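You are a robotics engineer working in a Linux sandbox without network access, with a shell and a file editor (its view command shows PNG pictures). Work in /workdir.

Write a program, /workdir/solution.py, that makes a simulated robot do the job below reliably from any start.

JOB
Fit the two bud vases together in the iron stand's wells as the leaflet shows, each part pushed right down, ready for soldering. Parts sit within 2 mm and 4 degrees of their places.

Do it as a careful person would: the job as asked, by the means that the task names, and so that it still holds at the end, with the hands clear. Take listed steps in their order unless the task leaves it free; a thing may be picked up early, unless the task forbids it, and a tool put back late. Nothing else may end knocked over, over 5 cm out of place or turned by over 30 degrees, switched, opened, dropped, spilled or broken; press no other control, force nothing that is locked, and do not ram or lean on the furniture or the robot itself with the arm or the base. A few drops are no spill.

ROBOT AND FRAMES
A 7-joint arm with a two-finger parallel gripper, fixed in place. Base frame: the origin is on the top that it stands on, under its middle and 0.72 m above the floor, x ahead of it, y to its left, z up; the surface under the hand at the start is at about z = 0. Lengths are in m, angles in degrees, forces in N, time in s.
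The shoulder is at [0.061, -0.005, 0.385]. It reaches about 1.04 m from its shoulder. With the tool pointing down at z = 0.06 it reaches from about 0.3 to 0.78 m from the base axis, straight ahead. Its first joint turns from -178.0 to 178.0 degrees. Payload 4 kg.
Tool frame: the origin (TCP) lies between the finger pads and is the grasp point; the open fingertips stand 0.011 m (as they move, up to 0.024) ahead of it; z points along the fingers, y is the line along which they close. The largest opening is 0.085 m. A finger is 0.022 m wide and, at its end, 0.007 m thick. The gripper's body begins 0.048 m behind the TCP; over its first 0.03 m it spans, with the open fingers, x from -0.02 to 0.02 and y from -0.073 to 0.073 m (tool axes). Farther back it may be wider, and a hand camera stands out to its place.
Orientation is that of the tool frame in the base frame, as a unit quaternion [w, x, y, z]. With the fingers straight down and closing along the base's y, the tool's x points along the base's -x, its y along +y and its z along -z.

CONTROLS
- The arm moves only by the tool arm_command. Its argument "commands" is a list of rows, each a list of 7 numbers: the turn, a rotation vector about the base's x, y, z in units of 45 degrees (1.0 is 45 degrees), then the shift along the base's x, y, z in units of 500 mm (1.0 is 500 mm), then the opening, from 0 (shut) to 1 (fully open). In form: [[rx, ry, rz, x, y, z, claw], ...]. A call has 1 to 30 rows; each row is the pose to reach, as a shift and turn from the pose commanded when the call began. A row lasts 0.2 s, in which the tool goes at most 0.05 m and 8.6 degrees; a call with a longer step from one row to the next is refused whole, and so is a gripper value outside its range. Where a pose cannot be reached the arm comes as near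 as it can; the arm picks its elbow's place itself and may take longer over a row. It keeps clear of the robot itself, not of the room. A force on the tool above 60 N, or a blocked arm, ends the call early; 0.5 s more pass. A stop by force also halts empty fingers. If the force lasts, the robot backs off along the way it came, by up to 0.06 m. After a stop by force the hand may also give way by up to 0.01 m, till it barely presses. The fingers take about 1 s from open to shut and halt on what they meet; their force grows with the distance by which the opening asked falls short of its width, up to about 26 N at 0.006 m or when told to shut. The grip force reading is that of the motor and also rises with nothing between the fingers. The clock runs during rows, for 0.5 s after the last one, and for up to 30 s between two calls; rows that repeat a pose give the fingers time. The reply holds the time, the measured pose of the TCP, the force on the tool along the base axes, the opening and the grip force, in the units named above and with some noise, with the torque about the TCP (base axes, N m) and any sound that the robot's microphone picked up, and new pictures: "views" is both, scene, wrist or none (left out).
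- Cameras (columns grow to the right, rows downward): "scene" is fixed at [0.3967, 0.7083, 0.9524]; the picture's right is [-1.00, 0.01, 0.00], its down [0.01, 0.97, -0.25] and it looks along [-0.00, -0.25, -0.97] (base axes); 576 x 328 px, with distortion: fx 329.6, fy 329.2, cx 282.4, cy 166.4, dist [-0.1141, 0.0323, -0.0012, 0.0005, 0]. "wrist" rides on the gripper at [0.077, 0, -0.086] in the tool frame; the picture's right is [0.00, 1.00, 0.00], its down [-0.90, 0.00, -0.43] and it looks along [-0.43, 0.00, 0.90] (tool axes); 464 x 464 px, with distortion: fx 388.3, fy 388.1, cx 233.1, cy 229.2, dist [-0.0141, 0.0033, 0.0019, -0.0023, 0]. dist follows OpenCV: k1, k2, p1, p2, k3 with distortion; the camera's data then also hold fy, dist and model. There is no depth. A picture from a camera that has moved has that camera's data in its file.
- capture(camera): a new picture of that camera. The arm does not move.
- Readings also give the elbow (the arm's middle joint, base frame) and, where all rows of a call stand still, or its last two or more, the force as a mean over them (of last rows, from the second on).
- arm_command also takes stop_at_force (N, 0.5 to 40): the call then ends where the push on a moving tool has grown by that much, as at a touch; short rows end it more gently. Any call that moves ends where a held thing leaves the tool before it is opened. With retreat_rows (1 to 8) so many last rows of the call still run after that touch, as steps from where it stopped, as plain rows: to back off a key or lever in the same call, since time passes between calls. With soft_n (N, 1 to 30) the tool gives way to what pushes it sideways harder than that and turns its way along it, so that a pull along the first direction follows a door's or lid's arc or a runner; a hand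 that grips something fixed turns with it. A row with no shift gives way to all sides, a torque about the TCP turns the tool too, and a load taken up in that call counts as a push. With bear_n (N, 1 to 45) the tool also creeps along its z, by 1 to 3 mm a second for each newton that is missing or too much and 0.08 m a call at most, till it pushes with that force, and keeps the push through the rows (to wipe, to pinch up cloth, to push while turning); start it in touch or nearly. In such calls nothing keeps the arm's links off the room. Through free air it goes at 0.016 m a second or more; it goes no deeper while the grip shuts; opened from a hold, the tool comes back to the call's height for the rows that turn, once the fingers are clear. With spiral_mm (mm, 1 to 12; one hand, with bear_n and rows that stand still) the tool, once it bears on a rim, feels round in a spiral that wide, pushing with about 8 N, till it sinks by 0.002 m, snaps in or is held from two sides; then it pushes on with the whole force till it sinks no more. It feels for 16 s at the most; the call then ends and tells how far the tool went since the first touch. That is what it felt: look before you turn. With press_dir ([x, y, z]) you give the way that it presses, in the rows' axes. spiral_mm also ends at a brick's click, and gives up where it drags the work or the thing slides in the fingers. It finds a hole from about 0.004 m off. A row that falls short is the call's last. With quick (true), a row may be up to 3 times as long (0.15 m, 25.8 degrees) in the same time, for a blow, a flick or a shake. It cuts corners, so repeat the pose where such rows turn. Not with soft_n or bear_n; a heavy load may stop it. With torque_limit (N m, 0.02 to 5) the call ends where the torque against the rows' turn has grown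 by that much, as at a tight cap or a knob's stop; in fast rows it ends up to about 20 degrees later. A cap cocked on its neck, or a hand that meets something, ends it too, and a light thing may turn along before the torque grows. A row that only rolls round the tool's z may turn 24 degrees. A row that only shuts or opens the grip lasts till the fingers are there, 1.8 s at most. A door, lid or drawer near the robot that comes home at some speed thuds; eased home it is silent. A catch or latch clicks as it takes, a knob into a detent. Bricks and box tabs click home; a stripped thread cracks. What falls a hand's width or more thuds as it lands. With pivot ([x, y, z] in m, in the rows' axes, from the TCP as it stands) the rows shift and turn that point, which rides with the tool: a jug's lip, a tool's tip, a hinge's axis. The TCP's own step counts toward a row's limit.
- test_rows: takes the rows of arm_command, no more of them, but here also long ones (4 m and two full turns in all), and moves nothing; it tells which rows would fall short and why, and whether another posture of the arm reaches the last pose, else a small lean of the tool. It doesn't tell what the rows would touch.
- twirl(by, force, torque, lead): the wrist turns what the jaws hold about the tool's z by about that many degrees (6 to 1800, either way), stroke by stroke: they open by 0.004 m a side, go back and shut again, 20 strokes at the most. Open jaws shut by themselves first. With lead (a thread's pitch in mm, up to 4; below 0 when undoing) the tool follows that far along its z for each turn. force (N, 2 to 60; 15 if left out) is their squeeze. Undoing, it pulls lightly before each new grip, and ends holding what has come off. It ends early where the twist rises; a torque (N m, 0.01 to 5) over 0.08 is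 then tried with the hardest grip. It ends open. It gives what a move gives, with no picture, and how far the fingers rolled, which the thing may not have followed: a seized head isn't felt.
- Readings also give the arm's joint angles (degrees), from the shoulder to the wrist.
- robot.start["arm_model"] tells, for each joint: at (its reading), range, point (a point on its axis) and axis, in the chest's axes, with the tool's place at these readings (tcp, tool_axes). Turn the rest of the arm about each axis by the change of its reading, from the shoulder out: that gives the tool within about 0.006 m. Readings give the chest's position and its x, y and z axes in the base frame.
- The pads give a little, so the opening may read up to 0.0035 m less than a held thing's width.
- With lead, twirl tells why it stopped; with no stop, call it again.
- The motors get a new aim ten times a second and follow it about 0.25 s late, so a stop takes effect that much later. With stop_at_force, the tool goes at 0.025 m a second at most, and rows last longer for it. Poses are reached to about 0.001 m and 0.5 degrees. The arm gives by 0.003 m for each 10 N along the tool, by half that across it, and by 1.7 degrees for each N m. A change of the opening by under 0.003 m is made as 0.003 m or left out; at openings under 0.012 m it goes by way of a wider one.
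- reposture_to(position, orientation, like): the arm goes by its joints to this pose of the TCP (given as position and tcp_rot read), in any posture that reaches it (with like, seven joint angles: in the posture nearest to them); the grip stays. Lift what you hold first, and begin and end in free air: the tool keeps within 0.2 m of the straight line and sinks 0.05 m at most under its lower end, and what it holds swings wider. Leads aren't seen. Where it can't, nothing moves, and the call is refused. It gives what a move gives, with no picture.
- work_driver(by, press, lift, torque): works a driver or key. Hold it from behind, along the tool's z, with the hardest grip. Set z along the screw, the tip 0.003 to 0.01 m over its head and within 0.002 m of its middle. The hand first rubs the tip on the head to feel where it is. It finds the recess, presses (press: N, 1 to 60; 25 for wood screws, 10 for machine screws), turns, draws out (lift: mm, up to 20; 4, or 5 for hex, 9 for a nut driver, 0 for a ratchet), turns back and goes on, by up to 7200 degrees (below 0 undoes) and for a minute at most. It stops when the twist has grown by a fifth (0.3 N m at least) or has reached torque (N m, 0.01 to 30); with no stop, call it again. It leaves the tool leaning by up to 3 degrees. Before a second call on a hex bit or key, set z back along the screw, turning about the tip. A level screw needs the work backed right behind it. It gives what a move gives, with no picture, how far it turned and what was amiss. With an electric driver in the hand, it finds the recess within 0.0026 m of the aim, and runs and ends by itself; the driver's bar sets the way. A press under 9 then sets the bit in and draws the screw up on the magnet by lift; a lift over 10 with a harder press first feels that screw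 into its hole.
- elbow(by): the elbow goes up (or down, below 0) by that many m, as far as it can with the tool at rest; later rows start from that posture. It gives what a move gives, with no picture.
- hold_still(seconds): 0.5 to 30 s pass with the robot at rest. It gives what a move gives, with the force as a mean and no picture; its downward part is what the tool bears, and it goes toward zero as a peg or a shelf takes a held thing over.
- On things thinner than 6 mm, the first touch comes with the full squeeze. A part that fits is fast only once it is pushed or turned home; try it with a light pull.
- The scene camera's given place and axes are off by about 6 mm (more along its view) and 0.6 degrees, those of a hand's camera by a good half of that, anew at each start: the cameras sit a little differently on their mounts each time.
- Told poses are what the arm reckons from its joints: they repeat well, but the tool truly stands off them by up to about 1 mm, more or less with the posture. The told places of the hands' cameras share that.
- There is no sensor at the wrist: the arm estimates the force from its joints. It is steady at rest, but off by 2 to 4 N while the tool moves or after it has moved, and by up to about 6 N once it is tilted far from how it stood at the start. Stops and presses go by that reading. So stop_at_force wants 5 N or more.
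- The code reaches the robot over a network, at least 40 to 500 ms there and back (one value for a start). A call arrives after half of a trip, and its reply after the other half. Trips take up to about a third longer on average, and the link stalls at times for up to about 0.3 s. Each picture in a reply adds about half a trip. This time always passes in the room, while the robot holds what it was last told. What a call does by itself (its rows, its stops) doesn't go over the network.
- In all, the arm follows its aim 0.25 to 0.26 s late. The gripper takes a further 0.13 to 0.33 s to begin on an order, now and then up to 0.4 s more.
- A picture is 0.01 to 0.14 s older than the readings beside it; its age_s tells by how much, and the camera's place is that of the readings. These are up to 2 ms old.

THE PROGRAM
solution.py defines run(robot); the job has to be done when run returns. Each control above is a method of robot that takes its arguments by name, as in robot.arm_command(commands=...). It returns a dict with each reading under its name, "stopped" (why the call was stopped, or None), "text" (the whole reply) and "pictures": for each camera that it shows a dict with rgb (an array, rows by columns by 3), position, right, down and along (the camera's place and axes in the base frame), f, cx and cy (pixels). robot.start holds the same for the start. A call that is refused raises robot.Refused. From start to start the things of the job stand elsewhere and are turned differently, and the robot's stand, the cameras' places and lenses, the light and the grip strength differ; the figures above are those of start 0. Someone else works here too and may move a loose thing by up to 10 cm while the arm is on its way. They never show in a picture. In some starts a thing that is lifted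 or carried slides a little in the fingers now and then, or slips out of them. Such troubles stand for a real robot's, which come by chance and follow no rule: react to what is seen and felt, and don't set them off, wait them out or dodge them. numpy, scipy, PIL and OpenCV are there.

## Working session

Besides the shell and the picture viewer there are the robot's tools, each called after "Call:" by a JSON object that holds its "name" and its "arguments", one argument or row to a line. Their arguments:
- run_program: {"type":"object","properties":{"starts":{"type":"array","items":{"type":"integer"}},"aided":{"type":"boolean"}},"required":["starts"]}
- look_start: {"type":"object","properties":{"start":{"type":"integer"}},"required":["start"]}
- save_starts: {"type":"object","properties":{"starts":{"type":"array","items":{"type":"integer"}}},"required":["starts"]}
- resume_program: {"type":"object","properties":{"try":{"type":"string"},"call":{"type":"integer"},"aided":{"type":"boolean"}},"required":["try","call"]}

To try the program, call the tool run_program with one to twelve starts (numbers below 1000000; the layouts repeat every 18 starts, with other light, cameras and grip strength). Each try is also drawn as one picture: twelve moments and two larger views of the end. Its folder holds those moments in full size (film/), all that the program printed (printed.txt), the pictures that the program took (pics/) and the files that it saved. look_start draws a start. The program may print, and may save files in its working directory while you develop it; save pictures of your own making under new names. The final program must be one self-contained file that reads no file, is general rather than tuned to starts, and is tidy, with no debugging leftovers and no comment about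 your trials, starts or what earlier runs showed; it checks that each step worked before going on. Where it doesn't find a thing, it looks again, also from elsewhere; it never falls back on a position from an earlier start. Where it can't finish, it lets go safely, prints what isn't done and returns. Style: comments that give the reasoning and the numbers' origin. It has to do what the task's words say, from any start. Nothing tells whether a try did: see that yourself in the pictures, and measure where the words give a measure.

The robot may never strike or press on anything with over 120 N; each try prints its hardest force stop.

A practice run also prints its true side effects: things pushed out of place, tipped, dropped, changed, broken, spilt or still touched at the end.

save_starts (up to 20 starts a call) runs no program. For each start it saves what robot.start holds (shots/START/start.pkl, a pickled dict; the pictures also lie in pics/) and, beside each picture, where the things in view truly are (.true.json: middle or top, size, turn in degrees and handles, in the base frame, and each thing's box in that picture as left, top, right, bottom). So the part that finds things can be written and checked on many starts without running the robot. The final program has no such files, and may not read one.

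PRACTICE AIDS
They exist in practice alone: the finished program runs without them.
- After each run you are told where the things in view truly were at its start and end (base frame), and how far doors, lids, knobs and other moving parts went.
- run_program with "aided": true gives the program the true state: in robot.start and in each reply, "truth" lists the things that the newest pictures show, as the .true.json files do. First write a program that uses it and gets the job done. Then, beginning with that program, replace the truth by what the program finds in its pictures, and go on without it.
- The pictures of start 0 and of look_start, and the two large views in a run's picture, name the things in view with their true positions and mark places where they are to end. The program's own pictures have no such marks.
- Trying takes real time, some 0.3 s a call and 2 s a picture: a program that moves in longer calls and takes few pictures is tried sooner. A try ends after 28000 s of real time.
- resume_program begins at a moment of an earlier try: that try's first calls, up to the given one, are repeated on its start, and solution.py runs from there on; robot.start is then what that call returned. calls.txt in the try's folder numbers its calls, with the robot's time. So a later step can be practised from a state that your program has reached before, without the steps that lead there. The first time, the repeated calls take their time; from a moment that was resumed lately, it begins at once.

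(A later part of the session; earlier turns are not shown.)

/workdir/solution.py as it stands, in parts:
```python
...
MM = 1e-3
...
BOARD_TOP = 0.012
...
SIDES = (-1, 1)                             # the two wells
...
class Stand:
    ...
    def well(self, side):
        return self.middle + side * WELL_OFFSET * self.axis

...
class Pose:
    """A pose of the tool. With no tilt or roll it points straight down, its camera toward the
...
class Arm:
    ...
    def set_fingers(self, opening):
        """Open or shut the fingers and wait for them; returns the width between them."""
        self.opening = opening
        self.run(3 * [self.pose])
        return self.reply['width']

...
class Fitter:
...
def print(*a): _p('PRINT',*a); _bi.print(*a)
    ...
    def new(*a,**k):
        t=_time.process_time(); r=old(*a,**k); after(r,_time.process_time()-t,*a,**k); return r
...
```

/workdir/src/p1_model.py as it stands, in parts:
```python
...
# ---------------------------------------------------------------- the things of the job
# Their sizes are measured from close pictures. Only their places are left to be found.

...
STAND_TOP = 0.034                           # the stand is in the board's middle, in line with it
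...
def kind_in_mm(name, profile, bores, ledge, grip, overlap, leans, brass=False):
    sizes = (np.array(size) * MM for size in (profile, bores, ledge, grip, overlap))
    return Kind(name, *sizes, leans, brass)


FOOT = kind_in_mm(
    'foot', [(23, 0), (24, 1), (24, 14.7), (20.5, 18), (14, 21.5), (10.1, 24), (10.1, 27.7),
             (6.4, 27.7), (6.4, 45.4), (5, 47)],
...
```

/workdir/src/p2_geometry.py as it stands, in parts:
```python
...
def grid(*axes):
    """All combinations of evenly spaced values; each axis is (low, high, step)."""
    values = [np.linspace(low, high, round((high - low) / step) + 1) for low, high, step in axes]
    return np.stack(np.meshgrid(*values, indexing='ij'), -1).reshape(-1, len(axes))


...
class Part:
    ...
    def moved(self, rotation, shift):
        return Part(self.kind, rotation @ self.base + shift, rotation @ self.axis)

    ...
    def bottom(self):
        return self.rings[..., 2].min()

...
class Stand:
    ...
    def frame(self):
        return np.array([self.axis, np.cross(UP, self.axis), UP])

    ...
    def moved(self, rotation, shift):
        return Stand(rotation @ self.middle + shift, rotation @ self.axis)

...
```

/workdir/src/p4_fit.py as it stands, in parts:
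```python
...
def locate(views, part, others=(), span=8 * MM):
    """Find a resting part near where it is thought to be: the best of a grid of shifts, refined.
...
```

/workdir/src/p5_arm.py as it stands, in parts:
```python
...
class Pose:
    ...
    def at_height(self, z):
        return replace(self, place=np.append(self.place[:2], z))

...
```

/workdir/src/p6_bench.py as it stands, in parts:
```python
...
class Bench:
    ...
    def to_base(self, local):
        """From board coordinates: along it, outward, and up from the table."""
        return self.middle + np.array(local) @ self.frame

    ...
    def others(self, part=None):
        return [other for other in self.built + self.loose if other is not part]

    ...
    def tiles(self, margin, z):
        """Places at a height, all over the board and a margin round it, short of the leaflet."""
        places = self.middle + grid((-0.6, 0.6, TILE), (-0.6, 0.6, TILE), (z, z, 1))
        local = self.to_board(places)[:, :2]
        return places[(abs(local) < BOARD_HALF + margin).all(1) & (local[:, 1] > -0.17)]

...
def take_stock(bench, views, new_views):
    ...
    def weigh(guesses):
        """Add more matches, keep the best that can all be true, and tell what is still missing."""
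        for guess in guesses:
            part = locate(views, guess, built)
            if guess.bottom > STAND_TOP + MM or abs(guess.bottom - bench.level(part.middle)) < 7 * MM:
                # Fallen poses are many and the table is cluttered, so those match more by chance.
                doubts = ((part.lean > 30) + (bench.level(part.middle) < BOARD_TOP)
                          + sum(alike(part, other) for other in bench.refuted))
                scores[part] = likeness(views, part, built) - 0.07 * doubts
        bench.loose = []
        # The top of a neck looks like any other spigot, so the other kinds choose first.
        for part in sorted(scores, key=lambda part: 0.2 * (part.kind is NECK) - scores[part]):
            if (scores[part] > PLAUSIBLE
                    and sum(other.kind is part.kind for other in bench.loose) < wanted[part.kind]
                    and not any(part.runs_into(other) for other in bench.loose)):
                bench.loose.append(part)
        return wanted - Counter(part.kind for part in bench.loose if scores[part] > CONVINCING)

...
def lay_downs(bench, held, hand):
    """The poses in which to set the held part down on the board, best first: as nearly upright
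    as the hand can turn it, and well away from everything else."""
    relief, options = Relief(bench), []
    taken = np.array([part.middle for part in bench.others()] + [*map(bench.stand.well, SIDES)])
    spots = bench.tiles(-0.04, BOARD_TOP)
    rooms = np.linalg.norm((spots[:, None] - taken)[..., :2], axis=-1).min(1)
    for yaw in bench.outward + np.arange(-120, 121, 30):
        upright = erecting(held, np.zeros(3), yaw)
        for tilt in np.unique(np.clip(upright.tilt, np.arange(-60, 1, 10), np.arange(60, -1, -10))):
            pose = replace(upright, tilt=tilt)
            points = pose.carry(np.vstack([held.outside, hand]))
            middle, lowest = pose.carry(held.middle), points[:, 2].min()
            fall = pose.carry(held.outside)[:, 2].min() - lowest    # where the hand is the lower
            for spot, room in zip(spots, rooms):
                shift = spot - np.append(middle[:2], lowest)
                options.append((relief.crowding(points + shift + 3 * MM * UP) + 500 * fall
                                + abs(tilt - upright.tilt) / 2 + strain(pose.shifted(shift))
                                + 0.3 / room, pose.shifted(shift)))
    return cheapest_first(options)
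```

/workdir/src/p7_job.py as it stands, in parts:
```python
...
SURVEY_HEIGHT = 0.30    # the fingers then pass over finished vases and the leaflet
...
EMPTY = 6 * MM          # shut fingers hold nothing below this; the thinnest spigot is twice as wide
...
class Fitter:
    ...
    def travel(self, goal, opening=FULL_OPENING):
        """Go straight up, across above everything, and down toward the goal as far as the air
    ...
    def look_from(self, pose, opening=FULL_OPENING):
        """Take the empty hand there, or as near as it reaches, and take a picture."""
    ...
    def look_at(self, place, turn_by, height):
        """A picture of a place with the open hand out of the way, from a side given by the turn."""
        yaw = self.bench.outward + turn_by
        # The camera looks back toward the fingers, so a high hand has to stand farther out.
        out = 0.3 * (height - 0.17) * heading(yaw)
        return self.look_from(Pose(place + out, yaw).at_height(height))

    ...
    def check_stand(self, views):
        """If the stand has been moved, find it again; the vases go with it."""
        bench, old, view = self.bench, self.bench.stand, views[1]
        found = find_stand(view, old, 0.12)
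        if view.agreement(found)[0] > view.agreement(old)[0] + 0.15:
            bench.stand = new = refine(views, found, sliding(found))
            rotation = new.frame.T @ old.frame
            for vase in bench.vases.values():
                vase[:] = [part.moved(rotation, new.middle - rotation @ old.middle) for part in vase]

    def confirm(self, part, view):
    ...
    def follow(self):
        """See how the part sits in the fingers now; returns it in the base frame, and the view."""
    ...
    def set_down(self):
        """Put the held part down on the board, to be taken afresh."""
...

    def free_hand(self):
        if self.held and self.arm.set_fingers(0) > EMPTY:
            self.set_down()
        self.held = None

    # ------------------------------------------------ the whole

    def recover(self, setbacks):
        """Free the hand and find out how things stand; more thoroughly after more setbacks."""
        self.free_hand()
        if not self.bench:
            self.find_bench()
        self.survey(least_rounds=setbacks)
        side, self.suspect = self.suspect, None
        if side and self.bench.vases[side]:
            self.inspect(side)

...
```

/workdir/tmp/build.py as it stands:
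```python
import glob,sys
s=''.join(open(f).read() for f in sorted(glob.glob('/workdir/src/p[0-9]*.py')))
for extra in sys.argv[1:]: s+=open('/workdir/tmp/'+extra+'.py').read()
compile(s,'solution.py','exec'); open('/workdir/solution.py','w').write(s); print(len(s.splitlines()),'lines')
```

```bash
cd /workdir && cat src/p3_vision.py src/p4_fit.py; cat tmp/wrap.py tmp/chk.py
```

```text
# ---------------------------------------------------------------- pictures

DARK_LEVEL = 25     # grey levels added before taking contrasts, so that grain in the dark is no edge
CLEAR_EDGE = 0.04   # contrast per pixel that counts as half an edge; grain gives about 0.01
DIRECTIONS = 12     # of edges, in half a turn


def pixels(picture, in_camera):
    """Project points given in a camera's own axes through its lens (OpenCV's model)."""
    depth = np.maximum(in_camera[..., 2], 1e-3)
    x, y = in_camera[..., 0] / depth, in_camera[..., 1] / depth
    k1, k2, p1, p2, k3 = picture.get('dist', np.zeros(5))
    r2 = np.minimum(x * x + y * y, 1.5)             # the polynomial only holds inside the picture
    scale = 1 + r2 * (k1 + r2 * (k2 + r2 * k3))
    u = picture['f'] * (x * scale + 2 * p1 * x * y + p2 * (r2 + 2 * x * x))
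    v = picture.get('fy', picture['f']) * (y * scale + p1 * (r2 + 2 * y * y) + 2 * p2 * x * y)
    return np.stack([u + picture['cx'], v + picture['cy']], -1)


def camera_axes(picture):
    u, _, vt = np.linalg.svd(np.stack([picture['right'], picture['down'], picture['along']], 1))
    return u @ vt


def tool_axes(reply):
    return Rotation.from_quat(np.roll(reply['tcp_rot'], -1)).as_matrix()


def all_round(values, normals):
    """A mean over an outline's points to which edges of all directions have to add. Otherwise two
    long lines, like the board's rim, would pass for a lying part."""
    moments = normals[:, [0, 0, 1]] * normals[:, [0, 1, 1]]
    found, whole = (m[0] * m[2] - m[1] ** 2 for m in ((values @ moments).T, moments.sum(0)))
    return np.sqrt(np.maximum(found, 0) / (whole + 1e-9))


class Mount:
    """Where the wrist camera sits in the tool frame: as told at first, later as calibrated."""

    def __init__(self, reply):
        picture, tool = reply['pictures']['wrist'], tool_axes(reply)
        self.axes = self.told_axes = tool.T @ camera_axes(picture)
        self.place = self.told_place = tool.T @ (picture['position'] - np.array(reply['position']))


class View:
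    """A wrist picture with the pose of the tool that took it."""

    def __init__(self, reply, mount):
        self.picture, self.mount = reply['pictures']['wrist'], mount
        self.tcp, self.width = np.array(reply['position']), reply['width']
        self.tool = camera_axes(self.picture) @ mount.told_axes.T   # finer than tcp_rot's digits
        self.image = cv2.GaussianBlur(self.picture['rgb'].astype(np.float32), (0, 0), 0.7)
        self._maps = {}

    @property
    def eye(self):
        return self.tcp + self.tool @ self.mount.place

    def project(self, points):
        return pixels(self.picture, (points - self.eye) @ (self.tool @ self.mount.axes))

    def inside(self, uv, margin=3):
        return ((uv >= margin) & (uv < np.array(self.image.shape[1::-1]) - 1 - margin)).all(-1)

    def shows(self, points):
        """Whether each point is in the picture, with no finger in the line of sight."""
        seen = self.inside(self.project(points))
        for mirror in ([1, 1, 1], [1, -1, 1]):
            eye = self.mount.place * mirror
            rays = (points - self.tcp) @ self.tool * mirror - eye + 1e-12
            for box in finger_boxes(self.width):
                t = (np.array(box)[:, None] - eye) / rays
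                enter, leave = t.min(0).max(1), t.max(0).min(1)
                seen &= (enter > leave) | (enter > 1) | (leave < 0)
        return seen

    def outline(self, thing, others=(), step=3):
        """The thing's visible edge points, about step pixels apart, their normals in the picture,
        and the share of its edges that neither the fingers nor the other parts hide."""
        eye = self.eye
        points, tangents = thing.edges(
            eye, step * np.linalg.norm(thing.middle - eye) / self.picture['f'])
        rays = unit(eye - points)
        near = np.geomspace(MM, 0.09, 24)[:, None]
        front = thing.depth(points[:, None] + near * rays[:, None]).max(1) < 0.15 * MM
        points, tangents, rays = points[front], tangents[front], rays[front]
        keep = self.shows(points)
        for other in others:
            to_other = ((other.middle - points) * rays).sum(1)[:, None]
            passing = np.linalg.norm(points + to_other * rays - other.middle, axis=1)
            if passing.min() < 0.05:                # no part reaches farther from its middle
                along = np.maximum(to_other + np.linspace(-0.05, 0.05, 34), MM)
                keep &= other.depth(points[:, None] + along[..., None] * rays[:, None]).max(1) < 0
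        points, tangents = points[keep], tangents[keep]
        along = unit(self.project(points + 1e-4 * tangents) - self.project(points) + 1e-9)
        return points, along[:, ::-1] * [1, -1], keep.mean()

    def edge_maps(self, spread):
        """For each direction, how clearly (0 to 1) an edge across it lies within spread pixels."""
        if spread not in self._maps:
            level = cv2.blur(self.image.mean(2), (5, 5)) + DARK_LEVEL
            gx, gy = (cv2.Sobel(self.image, cv2.CV_32F, *d, scale=1 / 8) for d in ((1, 0), (0, 1)))
            xx, xy, yy = ((a * b).mean(2) / level ** 2 for a, b in ((gx, gx), (gx, gy), (gy, gy)))
            disc = cv2.getStructuringElement(cv2.MORPH_ELLIPSE, (2 * spread + 1,) * 2)
            maps = []
            for angle in np.arange(DIRECTIONS) * np.pi / DIRECTIONS:
                c, s = float(np.cos(angle)), float(np.sin(angle))
                across = np.maximum(c * c * xx + 2 * c * s * xy + s * s * yy, 0)
                edge = np.sqrt(across) - 1.5 * np.sqrt(np.maximum(xx + yy - across, 0))
                edge = np.maximum(edge, 0) ** 2
                edge = edge / (edge + CLEAR_EDGE ** 2)
                maps.append(cv2.GaussianBlur(cv2.dilate(edge, disc), (0, 0), 0.5 + spread / 2))
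            self._maps[spread] = np.array(maps, np.float16)
        return self._maps[spread]

    def edge_scores(self, points, normals, spread):
        """The mean edge response for each of many placings of the same edge points."""
        angle = np.arctan2(normals[:, 1], normals[:, 0])
        direction = np.round(angle / np.pi * DIRECTIONS).astype(int) % DIRECTIONS
        uv = self.project(points)
        seen = self.inside(uv)
        u, v = np.moveaxis(np.round(uv * seen[..., None]).astype(int), -1, 0)
        return all_round(self.edge_maps(spread)[direction, v, u].astype(float) * seen, normals)

    def nearest_edges(self, points, normals, reach):
        """Along each normal: the offset in pixels of the best edge within reach, and how
        clear (0 to 1) it is."""
        t = np.arange(-reach - 1, reach + 1.01, 0.25)
        uv = (self.project(points)[:, None] + t[:, None] * normals[:, None]).astype(np.float32)
        colours = cv2.remap(self.image, uv[..., 0], uv[..., 1], cv2.INTER_CUBIC,
                            borderMode=cv2.BORDER_REPLICATE)
        slope = np.sqrt(((colours[:, 4:] - colours[:, :-4]) ** 2).mean(2))      # per pixel
        t = t[2:-2]
        peak = (slope[:, 2:-2] >= slope[:, 1:-3]) & (slope[:, 2:-2] >= slope[:, 3:-1])
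        merit = np.sqrt(slope[:, 2:-2]) * peak * np.exp(-(t[2:-2] / reach) ** 2)
        rows, best = np.arange(len(uv)), merit.argmax(1) + 2
        left, top, right = (slope[rows, best + k] for k in (-2, 0, 2))
        fine = np.clip((right - left) / np.maximum(2 * top - left - right, 1e-3) / 4, -0.25, 0.25)
        edge = (top * (merit.max(1) > 0) / (colours[rows, best + 2].mean(1) + DARK_LEVEL)) ** 2
        return t[best] + fine, edge / (edge + CLEAR_EDGE ** 2)

    def agreement(self, thing, others=()):
        """The share of the thing's visible outline that has an edge within a pixel, and the
        share of its outline that is visible."""
        points, normals, in_sight = self.outline(thing, others)
        if len(points) < 10:
            return 0.0, 0.0
        offsets, clear = self.nearest_edges(points, normals, 1.5)
        return all_round(clear * np.exp(-offsets ** 4), normals), in_sight

    def colour_fit(self, part):
        """How well (0 to 1) the picture has the part's colour. Blue is under half of red on brass,
        about 0.8 of it on the board, and more on the grey metal. A glint can whiten all of a bead
        but its bore and its rim, so those are looked at."""
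        heights, angles, shares = grid((0.15, 0.85, 0.1), (0, 6, 0.5), (0.4, 0.95, 0.55)).T
        heights = heights * part.kind.height
        e1 = unit(np.cross(part.axis, self.eye - part.base))
        out = np.outer(np.cos(angles), e1) + np.outer(np.sin(angles), np.cross(part.axis, e1))
        points = part.at(heights) + (shares * part.kind.radius(heights))[:, None] * out
        u, v = np.round(self.project(points[self.shows(points)])).astype(int).T
        red, _, blue = self.image[v, u].T
        brass = np.mean(blue < 0.6 * red - 5) if len(u) else 0.0
        return np.clip(brass / 0.15 if part.kind.brass else (0.6 - brass) / 0.3, 0, 1)


# ---------------------------------------------------------------- matching things to pictures

# Likeness of a thing to its pictures: about 0.6 in its true pose and 0.2 where it is not.
PLAUSIBLE, CONVINCING = 0.33, 0.43
TILE = 0.04         # an outline worked out for the middle of such a square serves for all of it


class Freedom:
    """The ways in which a thing may be moved to match a picture: shifts along some directions and
    turns (in radians) about some axes through a pivot, each with how far it is expected to go."""

    def __init__(self, pivot, shifts, turns=()):
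        self.pivot = pivot
        self.shifts, self.turns = (np.reshape([v for v, _ in ways], (-1, 3))
                                   for ways in (shifts, turns))
        self.spreads = np.array([spread for _, spread in (*shifts, *turns)])

    def motion(self, amounts):
        """Rotation and shift for one row of amounts, or a stack of them for several rows."""
        n = len(self.shifts)
        rotation = turn(amounts[..., n:] @ self.turns)
        return rotation, self.pivot - rotation @ self.pivot + amounts[..., :n] @ self.shifts

    def velocities(self, points):
        return [*self.shifts, *(np.cross(axis, points - self.pivot) for axis in self.turns)]


def sliding(thing):
    """The freedom of a thing on a level surface."""
    return Freedom(thing.middle, [(heading(0), 0.01), (heading(90), 0.01)], [(UP, 0.3)])


def scan(view, thing, freedom, amounts, spread, others=()):
    """How well the thing's outline meets edges after each of the given motions."""
    points, normals, _ = view.outline(thing, others, step=2 + spread)
    if len(points) < 10:
        return np.zeros(len(amounts))
    scores = []
    for first in range(0, len(amounts), 1000):      # a thousand at a time, to spare the memory
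        rotation, shift = freedom.motion(amounts[first:first + 1000])
        placed = points @ rotation.transpose(0, 2, 1) + shift[:, None]
        scores.append(view.edge_scores(placed, normals, spread))
    return np.concatenate(scores)


def refine(views, thing, freedom, others=(), reaches=(2, 2, 1.5, 1.5)):
    """Pull the thing's outline onto the nearest edges by robust least squares, seeking them
    ever fewer pixels away."""
    amounts, prior = np.zeros(len(freedom.spreads)), np.diag(freedom.spreads ** -2)
    for reach in reaches:
        moved = thing.moved(*freedom.motion(amounts))
        rows = [np.zeros((0, len(amounts) + 2))]
        for view in views:
            points, normals, _ = view.outline(moved, others)
            if len(points):
                uv = view.project(points)
                slopes = [((view.project(points + 1e-4 * v) - uv) * normals).sum(1) / 1e-4
                          for v in freedom.velocities(points)]
                rows.append(np.column_stack([*slopes, *view.nearest_edges(points, normals, reach)]))
        rows, step = np.vstack(rows), 0 * amounts
        slopes, offsets, clear = rows[:, :-2], rows[:, -2], rows[:, -1]
        for _ in range(5):
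            weighted = slopes.T * clear / (1 + ((offsets - slopes @ step) / (reach / 3)) ** 2)
            step = np.linalg.solve(weighted @ slopes + prior, weighted @ offsets - prior @ amounts)
        amounts = amounts + step
    return thing.moved(*freedom.motion(amounts))


def likeness(views, part, others=()):
    """How much the pictures look like this part in this pose, from 0 to 1: the agreement of its
    edges, marked down for the wrong colour."""
    total, weight = 0.0, 0.05                       # so that a mere glimpse counts for little
    for view in views:
        agreed, in_sight = view.agreement(part, others)
        total += in_sight ** 2 * agreed * view.colour_fit(part)
        weight += in_sight ** 2
    return total / weight


def locate(views, part, others=(), span=8 * MM):
    """Find a resting part near where it is thought to be: the best of a grid of shifts, refined.
    A lying part may also have rolled round, or have one end up on something."""
    freedom = sliding(part)
    amounts = grid((-span, span, MM), (-span, span, MM), (-0.2 * part.lying, 0.2 * part.lying, 0.1))
    scores = sum(scan(view, part, freedom, amounts, 1, others) for view in views)
    part = part.moved(*freedom.motion(amounts[scores.argmax()]))
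    if part.lying:
        freedom = Freedom(part.middle, [(heading(0), 0.01), (heading(90), 0.01), (UP, 0.5 * MM)],
                          [(UP, 0.3), (unit(np.cross(UP, part.axis)), 0.02)])
    return refine(views, part, freedom, others)


def search(views, templates, places, known, count):
    """Try each template (a part resting over the origin) all over the tiles at the given places.
    Returns so many of the best distinct matches that no known part accounts for."""
    shifts = grid(*[(-TILE / 2, TILE / 2, 2.5 * MM)] * 2, (0, 0, 1))
    hits = []
    for view in views:
        for place in places[view.shows(places)]:
            for template in templates:
                part = replace(template, base=template.base + place)
                scores = scan(view, part, sliding(part), shifts, 2)
                part = replace(part, base=part.base + shifts[scores.argmax()])
                hits.append((scores.max(), view, part))
    best = []
    for _, view, part in sorted(hits, key=lambda hit: -hit[0]):
        if (len(best) < count and not any(alike(part, other) for other in best)
                and not any(part.runs_into(other) for other in known)
                and view.colour_fit(part) > 0.5 and view.outline(part, known)[2] > 0.4):
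            best.append(part)
    return best


def alike(a, b):
    """Whether two matches are one and the same part in one pose."""
    return a.kind is b.kind and np.linalg.norm(a.base - b.base) < 6 * MM and a.axis @ b.axis > 0.9


def follow_in_hand(view, part):
    """Where a held part truly is, given where it was held. The pads leave it free to slide,
    mostly downward, and to swing about the line between them. A shadow can pass for an edge, so
    a jump has to fit clearly better than staying put."""
    closing = view.tool[:, 1]
    level = unit(np.cross(closing, UP))

    def freedom(part):
        return Freedom(part.at(part.kind.grip),
                       [(level, 1.5 * MM), (-UP, 5 * MM), (closing, 0.5 * MM)],
                       [(closing, 0.05), (level, 0.03)])

    stayed = refine([view], part, freedom(part))
    to_beat = likeness([view], stayed)
    slides = grid((-4 * MM, 4 * MM, MM), (-3 * MM, 22 * MM, MM), (0, 0, 1), (0, 0, 1),
                  (-0.1, 0.1, 0.05))
    jumps, widest = [], 0.7 if to_beat > CONVINCING else 1.6
    for swing in np.arange(-widest, widest + 0.01, 0.05):
        swung = part.moved(*freedom(part).motion(np.array([0, 0, 0, swing, 0])))
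        scores = scan(view, swung, freedom(swung), slides, 1)
        jumps.append((scores.max(), swung.moved(*freedom(swung).motion(slides[scores.argmax()]))))
    jumped = max(jumps, key=lambda jump: jump[0])[1]
    jumped = refine([view], jumped, freedom(jumped))
    return jumped if likeness([view], jumped) > max(to_beat + 0.04, PLAUSIBLE) else stayed


def find_board(picture, ruled_out):
    """The board's rough middle and direction, from the scene picture. It is the cream oblong with
    a bluish one, the stand, in its middle. Red over blue tells them apart, also in shadow."""
    cell = 0.006
    points = grid((-0.6, 1.2, cell), (-1.2, 1.2, cell), (BOARD_TOP, BOARD_TOP, 1)).reshape(301, -1, 3)
    uv = pixels(picture, (points - picture['position']) @ camera_axes(picture)).astype(np.float32)
    red, _, blue = cv2.split(cv2.blur(picture['rgb'].astype(np.float32), (3, 3)) + DARK_LEVEL)
    warmth = np.log(red / blue)
    warmth = np.clip(warmth - np.median(warmth), -0.15, 0.15)   # brass is no warmer than the board
    plan = cv2.remap(warmth, uv[..., 0], uv[..., 1], cv2.INTER_LINEAR)
    allowed = abs(np.linalg.norm(points, axis=-1) - 0.55) < 0.25    # the arm's reach
    for place in ruled_out:
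        allowed &= np.linalg.norm(points - place, axis=-1) > 0.1
    offsets = grid(*[(-0.33, 0.33, cell)] * 2).reshape(111, 111, 2)
    boards = []
    for angle in range(0, 180, 5):
        local = abs(offsets @ np.c_[heading(angle), heading(angle + 90)][:2])
        score = allowed.astype(float)
        for half, sign in ((BOARD_HALF, 1), (STAND_HALF, -1)):
            within = (local < half).all(-1)
            around = (local < half + 0.03).all(-1) & ~within
            contrast = cv2.filter2D(plan, -1, within / within.sum() - around / around.sum())
            score *= np.maximum(sign * contrast, 0)
        boards.append((score.max(), points.reshape(-1, 3)[score.argmax()], heading(angle)))
    return max(boards, key=lambda board: board[0])[1:]


def find_stand(view, guess, span, others=()):
    """The stand as one picture shows it, within span of a guess."""
    step = np.linalg.norm(view.eye - guess.middle) / 100            # about 4 pixels
    amounts = grid((-span, span, step), (-span, span, step), (-0.2, 0.2, 0.04))
    scores = scan(view, guess, sliding(guess), amounts, 3, others)
    stand = guess.moved(*sliding(guess).motion(amounts[scores.argmax()]))
    return refine([view], stand, sliding(stand), others, (4, 3, 2))


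def calibrate(views, stand):
    """Fit the camera's mount and the stand's place together. The views differ in the hand's
    turn and height, so an error of the mount cannot pass for a shift of the stand."""
    mount, freedom = views[0].mount, sliding(stand)
    expected = np.array([3 * MM] * 3 + [0.006] * 3)         # the mount's stated tolerance

    def assume(x):
        mount.place, mount.axes = mount.told_place + x[:3], turn(x[3:6]) @ mount.told_axes
        return stand.moved(*freedom.motion(x[6:]))

    def misfit(x):
        now = assume(x)
        return np.concatenate([x[:6] / expected] + [
            clear * ((view.project(now.middle + local @ now.frame) * normals).sum(1) - seen)
            for view, local, normals, seen, clear in matches])

    x = np.zeros(9)
    stands = [find_stand(view, assume(x), 0.02) for view in views]  # the views disagree at first
    for reach in (6, 5, 4, 3, 2, 1.5, 1.5):
        matches = []
        for view, there in zip(views, stands):
            points, normals, _ = view.outline(there)
            if len(points):
                offsets, clear = view.nearest_edges(points, normals, reach)
                matches.append((view, (points - there.middle) @ there.frame.T, normals,
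                                (view.project(points) * normals).sum(1) + offsets, clear))
        x = least_squares(misfit, x, loss='cauchy', f_scale=reach / 4, x_scale=MM).x
        stands = [assume(x)] * len(views)
    return stands[0]


# ======== development wrapper
import pickle as _pk, time as _time, traceback as _tb, builtins as _bi
np.set_printoptions(suppress=True,linewidth=200,precision=1)
_f=open('dbg.txt','w'); _LOG=[]; _S={}
_NAME={'vase foot':'foot','brass bead':'bead','engraved belly':'belly','vase shoulder':'shoulder','vase neck':'neck','flared mouth':'mouth'}
def _p(*a): _bi.print('%6.1f #%d'%(_S['fit'].arm.reply['time_s'],_S.get('calls',0)),*a,file=_f,flush=True)
def print(*a): _p('PRINT',*a); _bi.print(*a)
def _true(part,reply=None):
    reply=reply or _S['fit'].arm.reply
    c=[t for t in reply.get('truth',[]) if _NAME.get(t['name'])==part.kind.name]
    if not c: return None
    return min(c,key=lambda t:np.linalg.norm(t['centre']-part.middle))
def _err(part,view=None):
    t=_true(part)
    if not t: return ''
    e=part.middle-t['centre']
    if t['tilt']<5: e[2]=part.bottom-t['foot_top_z'][0]
    y=np.radians(_S['fit'].arm.pose.yaw); e=turn([0,0,-y])@e
    return 'err %s tilt %d'%(e*1e3,t['tilt'])
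def _log(tag,**kw):
    L=dict(_S['fit'].arm.reply); L['pictures']={k:{**v,'rgb':None} for k,v in L['pictures'].items()}
    f=_S['fit']; b=f.bench
    ser=lambda p:(p.kind.name,p.base,p.axis)
    _LOG.append((tag,L,dict(mount=(f.arm.mount.place,f.arm.mount.axes),held=f.held and ser(f.held),stand=b and (b.stand.middle,b.stand.axis),
        loose=b and [ser(p) for p in b.loose],vases=b and {s:[ser(p) for p in v] for s,v in b.vases.items()},stack=[x.name for x in _tb.extract_stack()[-8:-2]],**kw)))
def _wrap(owner,name,after):
    old=getattr(owner,name) if isinstance(owner,type) else globals()[name]
    def new(*a,**k):
        t=_time.process_time(); r=old(*a,**k); after(r,_time.process_time()-t,*a,**k); return r
    if isinstance(owner,type): setattr(owner,name,new)
    else: globals()[name]=new
def _a_run(r,dt,arm,poses,**o):
    L=arm.reply; e=(np.array(L['position'])-poses[-1].place)*1e3
    if 'sound' in L: _p('  ! sound',L['sound'])
    if r and not ('as much as' in r and o.get('stop_at_force')==6): _p('  ! stopped',r[:70],e,L['force'],o)
    elif not r and abs(e).max()>3 and len(poses)>3: _p('  ! short',e,L['text'][:200].replace('\n',' '))
    if o.get('stop_at_force')==6 and _S['fit'].held: _p('  touch',bool(r),'base z %.1f'%(arm.measured().carry(_S['fit'].held.base)[2]*1e3),L['force'])
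_wrap(Arm,'run',_a_run)
_wrap(Arm,'look',lambda r,dt,a:_log('look'))
_wrap(Arm,'reaches',lambda r,dt,a,g: r or _p('  unreachable',g.place*1e3,round(g.yaw),round(g.tilt)))
_wrap(Arm,'untangle',lambda r,dt,a:_p('  ! untangle',a.reply['joint angles']))
_wrap(Arm,'spiral',lambda r,dt,a,f:_p('  ! SPIRAL',f,'base z %.1f'%(a.measured().carry(_S['fit'].held.base)[2]*1e3)))
_wrap(Arm,'set_fingers',lambda r,dt,a,o: o==0 and _p('  width',r,a.reply['grasp_force']))
_wrap(None,'calibrate',lambda r,dt,V,s:_p('calibrate',r.middle*1e3,'%.2f'%bearing(r.axis),[round(float(v.agreement(r)[0]),2) for v in V],[t['centre'] for t in _S['fit'].arm.reply.get('truth',[]) if 'stand' in t['name']]))
_wrap(None,'take_stock',lambda r,dt,b,V,N:_p('stock',r,'%.0fs'%dt,' | '.join('%s %.2f %s%s'%(p.kind.name[:3],likeness(V,p,b.built),np.round(b.to_board(p.middle)*1e3).astype(int),' lean %d'%p.lean if p.lean>1 else '') for p in b.loose)))
_wrap(Fitter,'plan_grip',lambda g,dt,f,p:_p('== %s'%p.kind.name,np.round(f.bench.to_board(p.middle)*1e3),'lean %d'%p.lean,g and 'h %.0f yaw %.0f tilt %d roll %d ov %.1f open %.0f crowd %.1f'%(g.height*1e3,g.angles[0]-f.bench.outward,g.angles[1],g.angles[2],g.overlap*1e3,g.opening*1e3,Relief(f.bench).crowding(g.pose(p).carry(open_hand(g.opening,g.width))))))
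_wrap(Fitter,'confirm',lambda r,dt,f,p,v:_p('  confirm moved',(r.base-p.base)*1e3,'like %.2f'%likeness([v],r,f.bench.others(r)),_err(r)))
_wrap(Fitter,'hold',lambda r,dt,f,v,p:_p('  held',f.held.at(p.kind.grip)*1e3,'lean %.1f'%p.lean,'like %.2f'%likeness([v],p),_err(p),'z %.1f'%(p.base[2]*1e3),'F',f.arm.reply['force']))
_wrap(Fitter,'aim',lambda r,dt,f,v,p,s:_p('  aim',s,(r-f.bench.seat(s))*1e3,'seat z %.1f'%(r[2]*1e3),'yaw %.0f tilt %.1f roll %.1f'%(f.arm.pose.yaw-f.bench.outward,f.arm.pose.tilt,f.arm.pose.roll)))
def _a_inspect(r,dt,f,s):
    p=f.bench.vases[s][-1]; t=_true(p); st=[x for x in f.arm.reply.get('truth',[]) if 'stand' in x['name']]
    _p('  done',p.kind.name,s,'est off',(p.base-f.bench.stand.well(s))[:2]*1e3,'like %.2f'%likeness([View(f.arm.reply,f.arm.mount)],p,f.bench.others(p)),
       t and ('true off',(t['centre']-f.bench.stand.well(s))[:2]*1e3,'z',t['foot_top_z'][0],'tilt',t['tilt']),st and (st[0]['centre']-f.bench.stand.middle)[:2]*1e3)
_wrap(Fitter,'inspect',_a_inspect)
_wrap(Fitter,'set_down',lambda r,dt,f:_p('  ! set down',f.arm.pose.place*1e3,round(f.arm.pose.yaw),round(f.arm.pose.tilt)))
class _Robot:
    def __init__(s,r): s.r=r; s.start=r.start; s.Refused=r.Refused
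    def __getattr__(s,n):
        def call(**k):
            _S['calls']=_S.get('calls',0)+1; return getattr(s.r,n)(**k)
        return call
def run(robot):
    _S['fit']=f=Fitter(_Robot(robot))
    try:
        globals().get('_before',lambda f:None)(f)
        f.build(); f.finish()
    except Exception:
        _p(_tb.format_exc()); raise
    finally:
        _p('cpu %.0f'%_time.process_time()); _pk.dump(_LOG,open('log.pkl','wb'))
import sys,glob,pickle,numpy as np
Z={'vase foot':[.0515],'brass bead':[.0607,.1777],'engraved belly':[.1082],'vase shoulder':[.1677],'vase neck':[.2052],'flared mouth':[.2327]}
for d in sorted(glob.glob('/workdir/runs/%s_start*'%sys.argv[1])):
    try: L=pickle.load(open(d+'/log.pkl','rb'))
    except Exception: print(d,'no log'); continue
    last={}; st=None
    for t,l,s in L:
        for x in l.get('truth',[]):
            if 'stand' in x['name']: st=x
    a=np.radians(st['yaw']); c=np.array(st['centre'][:2]); W=[c+k*.045*np.array([np.cos(a),np.sin(a)]) for k in (-1,1)]
    for t,l,s in L[-2:]:
        for x in l.get('truth',[]):
            if x['name'] in Z:
                w=int(np.argmin([np.linalg.norm(x['centre'][:2]-q) for q in W])); z=min(Z[x['name']],key=lambda z:abs(z-x['centre'][2]))
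                last[x['name'],w,z]=(np.linalg.norm(x['centre'][:2]-W[w])*1e3,abs(z-x['centre'][2])*1e3,x['tilt'])
    e=np.array(list(last.values())); print(d[-12:],len(last),'max xy %.1f z %.1f tilt %d'%tuple(e.max(0)))
```

```bash
cd /workdir && cp -r src old/src_017 && python3 - <<'E'
import re
def sub(f,a,b):
    s=open('src/'+f).read(); assert s.count(a)==1,(f,a,s.count(a)); open('src/'+f,'w').write(s.replace(a,b))
sub('p7_job.py','''    def free_hand(self):
        if self.held and self.arm.set_fingers(0) > EMPTY:
            self.set_down()
        self.held = None
''','''    def free_hand(self):
        if self.held and self.arm.set_fingers(0) > EMPTY:
            self.follow()
            self.set_down()
        self.held = None

    def withdraw(self):
        place = self.bench.to_base([0, 0.1, SURVEY_HEIGHT + 0.03])
        self.travel(Pose(place, self.bench.outward))
''')
sub('p7_job.py','''        try:
            self.free_hand()
            self.travel(Pose(self.bench.to_base([0, 0.1, SURVEY_HEIGHT + 0.03]), self.bench.outward))
        except Setback as setback:
            print(f'The hand could not be taken clear: {setback}.')
''','''        for step in (self.free_hand, self.withdraw):
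            for _ in range(3):
                try:
                    step()
                    break
                except Setback as setback:
                    print(f'Setback: {setback}.')
''')
sub('p6_bench.py','''    taken = np.array([part.middle for part in bench.others()] + [*map(bench.stand.well, SIDES)])
    spots = bench.tiles(-0.04, BOARD_TOP)
    rooms = np.linalg.norm((spots[:, None] - taken)[..., :2], axis=-1).min(1)
''','''    spots = bench.tiles(-0.04, BOARD_TOP)
    # The vases will grow, so their wells get a wider berth than the loose parts.
    taken = [(part.middle, 0) for part in bench.loose]
    taken += [(bench.stand.well(side), 0.04) for side in SIDES]
    rooms = np.min([np.linalg.norm((spots - place)[:, :2], axis=1) - berth
                    for place, berth in taken], axis=0).clip(MM)
''')
E
python3 tmp/build.py && awk 'length>100{print FILENAME": "FNR": "$0}' src/*.py; python3 -m pyflakes solution.py 2>&1 | head
```

```text
1494 lines
src/p1_model.py: 28: PEGS = ((0.233, 0.004), (0.226, -0.070))    # at each end of the board: along it, away from the robot
src/p2_geometry.py: 42:     """The pad, finger, knuckle and links on the tool's +y side, each as (low corner, high corner)."""
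src/p3_vision.py: 5: DARK_LEVEL = 25     # grey levels added before taking contrasts, so that grain in the dark is no edge
src/p4_fit.py: 151:     points = grid((-0.6, 1.2, cell), (-1.2, 1.2, cell), (BOARD_TOP, BOARD_TOP, 1)).reshape(301, -1, 3)
src/p5_arm.py: 75:     """Moves to poses in the base frame. Rows count from the pose last commanded, so it keeps that."""
src/p6_bench.py: 77:             if guess.bottom > STAND_TOP + MM or abs(guess.bottom - bench.level(part.middle)) < 7 * MM:
src/p7_job.py: 104:             new = [self.look_at(bench.to_base([u, v, 0]), by, SURVEY_HEIGHT) for u, v, by in stations]
src/p7_job.py: 120:                 vase[:] = [part.moved(rotation, new.middle - rotation @ old.middle) for part in vase]
src/p7_job.py: 146:             view = self.look_from(Pose(well, self.bench.outward + turn_by).at_height(vase[-1].top + 0.07))
src/p7_job.py: 179:         """Take a loose part, looking at it again at each stage of the way down. Returns the grip."""
src/p7_job.py: 181:         view = self.look_from(Pose(part.middle, grip.angles[0]).at_height(part.top + 0.09), grip.opening)
python3.13: No module named pyflakes
```

```bash
cd /workdir && cat tmp/x4.py tmp/show.py; ls runs | tail -40; df -h /workdir | tail -1
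```

```text
def _before(f):
    """experiment: lay some parts on their sides, then let the program do the job"""
    f.recover(0); b=f.bench; arm=f.arm
    n=int(round(np.array(arm.robot.start['position']).sum()*1e4))%3
    for kind in [(FOOT,NECK,MOUTH),(SHOULDER,BELLY,MOUTH),(FOOT,SHOULDER,NECK)][n]:
      try:
        part=[p for p in b.loose if p.kind is kind][0]
        want=30 if kind in (FOOT,SHOULDER) else 0
        g=f.first_in_reach([g for g in grips(b,part) if g.angles[1]==want],lambda g:g.pose(part))
        if not g: continue
        pg=f.plan_grip; f.plan_grip=lambda p:g
        try: f.pick(part,g)
        finally: del f.plan_grip
        held=f.held; relief=Relief(b); opts=[]; op=min(arm.reply['width']+.015,.085); hand=open_hand(op,arm.reply['width'])
        taken=np.array([p.middle for p in b.others()]+[*map(b.stand.well,SIDES)]); spots=b.tiles(-0.05,BOARD_TOP)
        for yaw in b.outward+np.arange(-120,121,30):
            pose=Pose(np.zeros(3),yaw,-65); pts=pose.carry(np.vstack([held.outside,hand]))
            for spot in spots:
                sh=spot-np.append(pose.carry(held.middle)[:2],pts[:,2].min()-.002)
                opts.append((relief.crowding(pts+sh+3*MM*UP)+strain(pose.shifted(sh))+.6/np.linalg.norm((spot-taken)[:,:2],axis=1).min(),pose.shifted(sh)))
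        pose=f.first_in_reach(cheapest_first(opts),lambda p:p)
        if not pose: raise Setback('no spot')
        f.travel(pose); arm.feel(pose,force=7); f.let_go(op); _p('  ! laid',kind.name,b.to_board(pose.carry(held.middle))*1e3)
        f.survey(1)
      except Setback as e:
        _p('  ! experiment setback',e); f.recover(1)
    _p('PRINT experiment over')
import sys,re
for l in open('/workdir/runs/%s/dbg.txt'%sys.argv[1]):
    l=l.rstrip()
    if re.search(r'aim|touch|confirm moved.*tilt 0$|held .*tilt [01] |width|done .*tilt\', 0|== .*lean 0 h.*crowd (2.5|5.0)',l) and '!' not in l: continue
    if 'stock' in l:
        print(l.split('stock')[0]+'stock'+l.split('stock')[1][:11],len(l.split('|')),' | '.join(x.strip() for x in l.split('|') if 'lean' in x)[-200:])
    else: print(l[:170])
007_start9
008_start5
009_start2
010_start0
010_start2
010_start5
011_start5
012_start0
012_start1
012_start11
012_start13
012_start14
012_start15
012_start16
012_start17
012_start3
012_start4
012_start5
012_start8
013_start15
014_start0
015_start1
016_start10
016_start12
016_start2
016_start6
016_start7
016_start9
017_start18
017_start19
017_start20
017_start21
017_start22
017_start23
017_start24
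017_start25
017_start26
017_start27
017_start28
017_start32
/dev/vda        252G  3.5G   78G   5% /
```

```bash
cd /workdir && python3 - <<'E'
def sub(f,a,b):
    s=open('src/'+f).read(); assert s.count(a)==1,(f,a,s.count(a)); open('src/'+f,'w').write(s.replace(a,b))
sub('p1_model.py',"# at each end of the board: along it, away from the robot","# at both ends of the board: along it, and outward")
sub('p1_model.py',"# Their sizes are measured from close pictures. Only their places are left to be found.",
 "# Their sizes are measured from close pictures. Only their places are left to be found.")
sub('p1_model.py','''FOOT = kind_in_mm(
''','''# The pads take the spigot where there is a long one, since it is straight and leaves the part below
# in sight. The fingertips then end a few millimetres over the ledge, or over the part's bottom.
FOOT = kind_in_mm(
''')
sub('p2_geometry.py','"""The pad, finger, knuckle and links on the tool\'s +y side, each as (low corner, high corner)."""',
 '"""The pad, finger, knuckle and links on the tool\'s +y side, each as (low corner, high corner).\n    They follow the stated sizes of the gripper, and pictures of it for the rest."""')
sub('p3_vision.py',"# grey levels added before taking contrasts, so that grain in the dark is no edge","# grey levels added before taking contrasts, so that dark grain is no edge")
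sub('p4_fit.py','''    cell = 0.006
    points = grid((-0.6, 1.2, cell), (-1.2, 1.2, cell), (BOARD_TOP, BOARD_TOP, 1)).reshape(301, -1, 3)
''','''    cell = 0.006                                    # about two pixels of that camera
    points = grid((-0.6, 1.2, cell), (-1.2, 1.2, cell), (BOARD_TOP, BOARD_TOP, 1))
    points = points.reshape(round(1.8 / cell) + 1, -1, 3)
''')
sub('p5_arm.py','"""Moves to poses in the base frame. Rows count from the pose last commanded, so it keeps that."""',
 '"""Moves to poses in the base frame. It keeps the pose last commanded, which rows count from."""')
sub('p6_bench.py','''            part = locate(views, guess, built)
            if guess.bottom > STAND_TOP + MM or abs(guess.bottom - bench.level(part.middle)) < 7 * MM:
                # Fallen poses are many and the table is cluttered, so those match more by chance.
                doubts = ((part.lean > 30) + (bench.level(part.middle) < BOARD_TOP)
''','''            part = locate(views, guess, built)
            level = bench.level(part.middle)
            if guess.bottom > STAND_TOP + MM or abs(guess.bottom - level) < 7 * MM:
                # Fallen poses are many and the table is cluttered, so those match more by chance.
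                doubts = ((part.lean > 30) + (level < BOARD_TOP)
''')
sub('p7_job.py','''            new = [self.look_at(bench.to_base([u, v, 0]), by, SURVEY_HEIGHT) for u, v, by in stations]
''','''            new = [self.look_at(bench.to_base([u, v, 0]), turn_by, SURVEY_HEIGHT)
                   for u, v, turn_by in stations]
''')
sub('p7_job.py','''            for vase in bench.vases.values():
                vase[:] = [part.moved(rotation, new.middle - rotation @ old.middle) for part in vase]
''','''            shift = new.middle - rotation @ old.middle
            for vase in bench.vases.values():
                vase[:] = [part.moved(rotation, shift) for part in vase]
''')
sub('p7_job.py','''            view = self.look_from(Pose(well, self.bench.outward + turn_by).at_height(vase[-1].top + 0.07))
''','''            pose = Pose(well, self.bench.outward + turn_by).at_height(vase[-1].top + 0.07)
            view = self.look_from(pose)
''')
sub('p7_job.py','"""Take a loose part, looking at it again at each stage of the way down. Returns the grip."""',
 '"""Take a loose part, looking at it again at each stage of the way down, since it may be\n        moved meanwhile. Returns the grip that was used."""')
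sub('p7_job.py','''        view = self.look_from(Pose(part.middle, grip.angles[0]).at_height(part.top + 0.09), grip.opening)
''','''        above = Pose(part.middle, grip.angles[0]).at_height(part.top + 0.09)
        view = self.look_from(above, grip.opening)
''')
E
awk 'length>100{print FILENAME": "FNR": "$0}' src/*.py; python3 tmp/build.py; python3 - <<'E'
import ast,re,collections
s=open('/workdir/solution.py').read(); t=ast.parse(s)
names=collections.Counter(re.findall(r'[A-Za-z_][A-Za-z_0-9]*',s))
defs=set()
for n in ast.walk(t):
    if isinstance(n,(ast.FunctionDef,ast.ClassDef)): defs.add(n.name)
    if isinstance(n,ast.Name) and isinstance(n.ctx,ast.Store): defs.add(n.id)
    if isinstance(n,ast.arg): defs.add(n.arg)
    if isinstance(n,ast.alias): defs.add(n.asname or n.name)
    if isinstance(n,ast.Attribute) and isinstance(n.ctx,ast.Store): defs.add(n.attr)
print([d for d in defs if names[d]<2])
for f in ast.walk(t):
    if isinstance(f,ast.FunctionDef):
        st={n.id for n in ast.walk(f) if isinstance(n,ast.Name) and isinstance(n.ctx,ast.Store)}|{a.arg for a in f.args.args}
        ld={n.id for n in ast.walk(f) if isinstance(n,ast.Name) and isinstance(n.ctx,ast.Load)}
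        u=st-ld-{'_','self'}
        if u: print(f.name,u)
E
```

```text
1504 lines
[]
edges {'eye'}
```

```bash
cd /workdir && python3 - <<'E'
def sub(f,a,b):
    s=open('src/'+f).read(); assert s.count(a)==1,(f,a,s.count(a)); open('src/'+f,'w').write(s.replace(a,b))
sub('p1_model.py','''# The pads take the spigot where there is a long one, since it is straight and leaves the part below
# in sight. The fingertips then end a few millimetres over the ledge, or over the part's bottom.
''','''# A foot or shoulder is held by its long straight spigot, with the fingertips 3 mm over the ledge.
# The other parts are held where they are widest, so that the pads have no slope to slide off.
''')
E
python3 tmp/build.py wrap x4
```

```text
1605 lines
```

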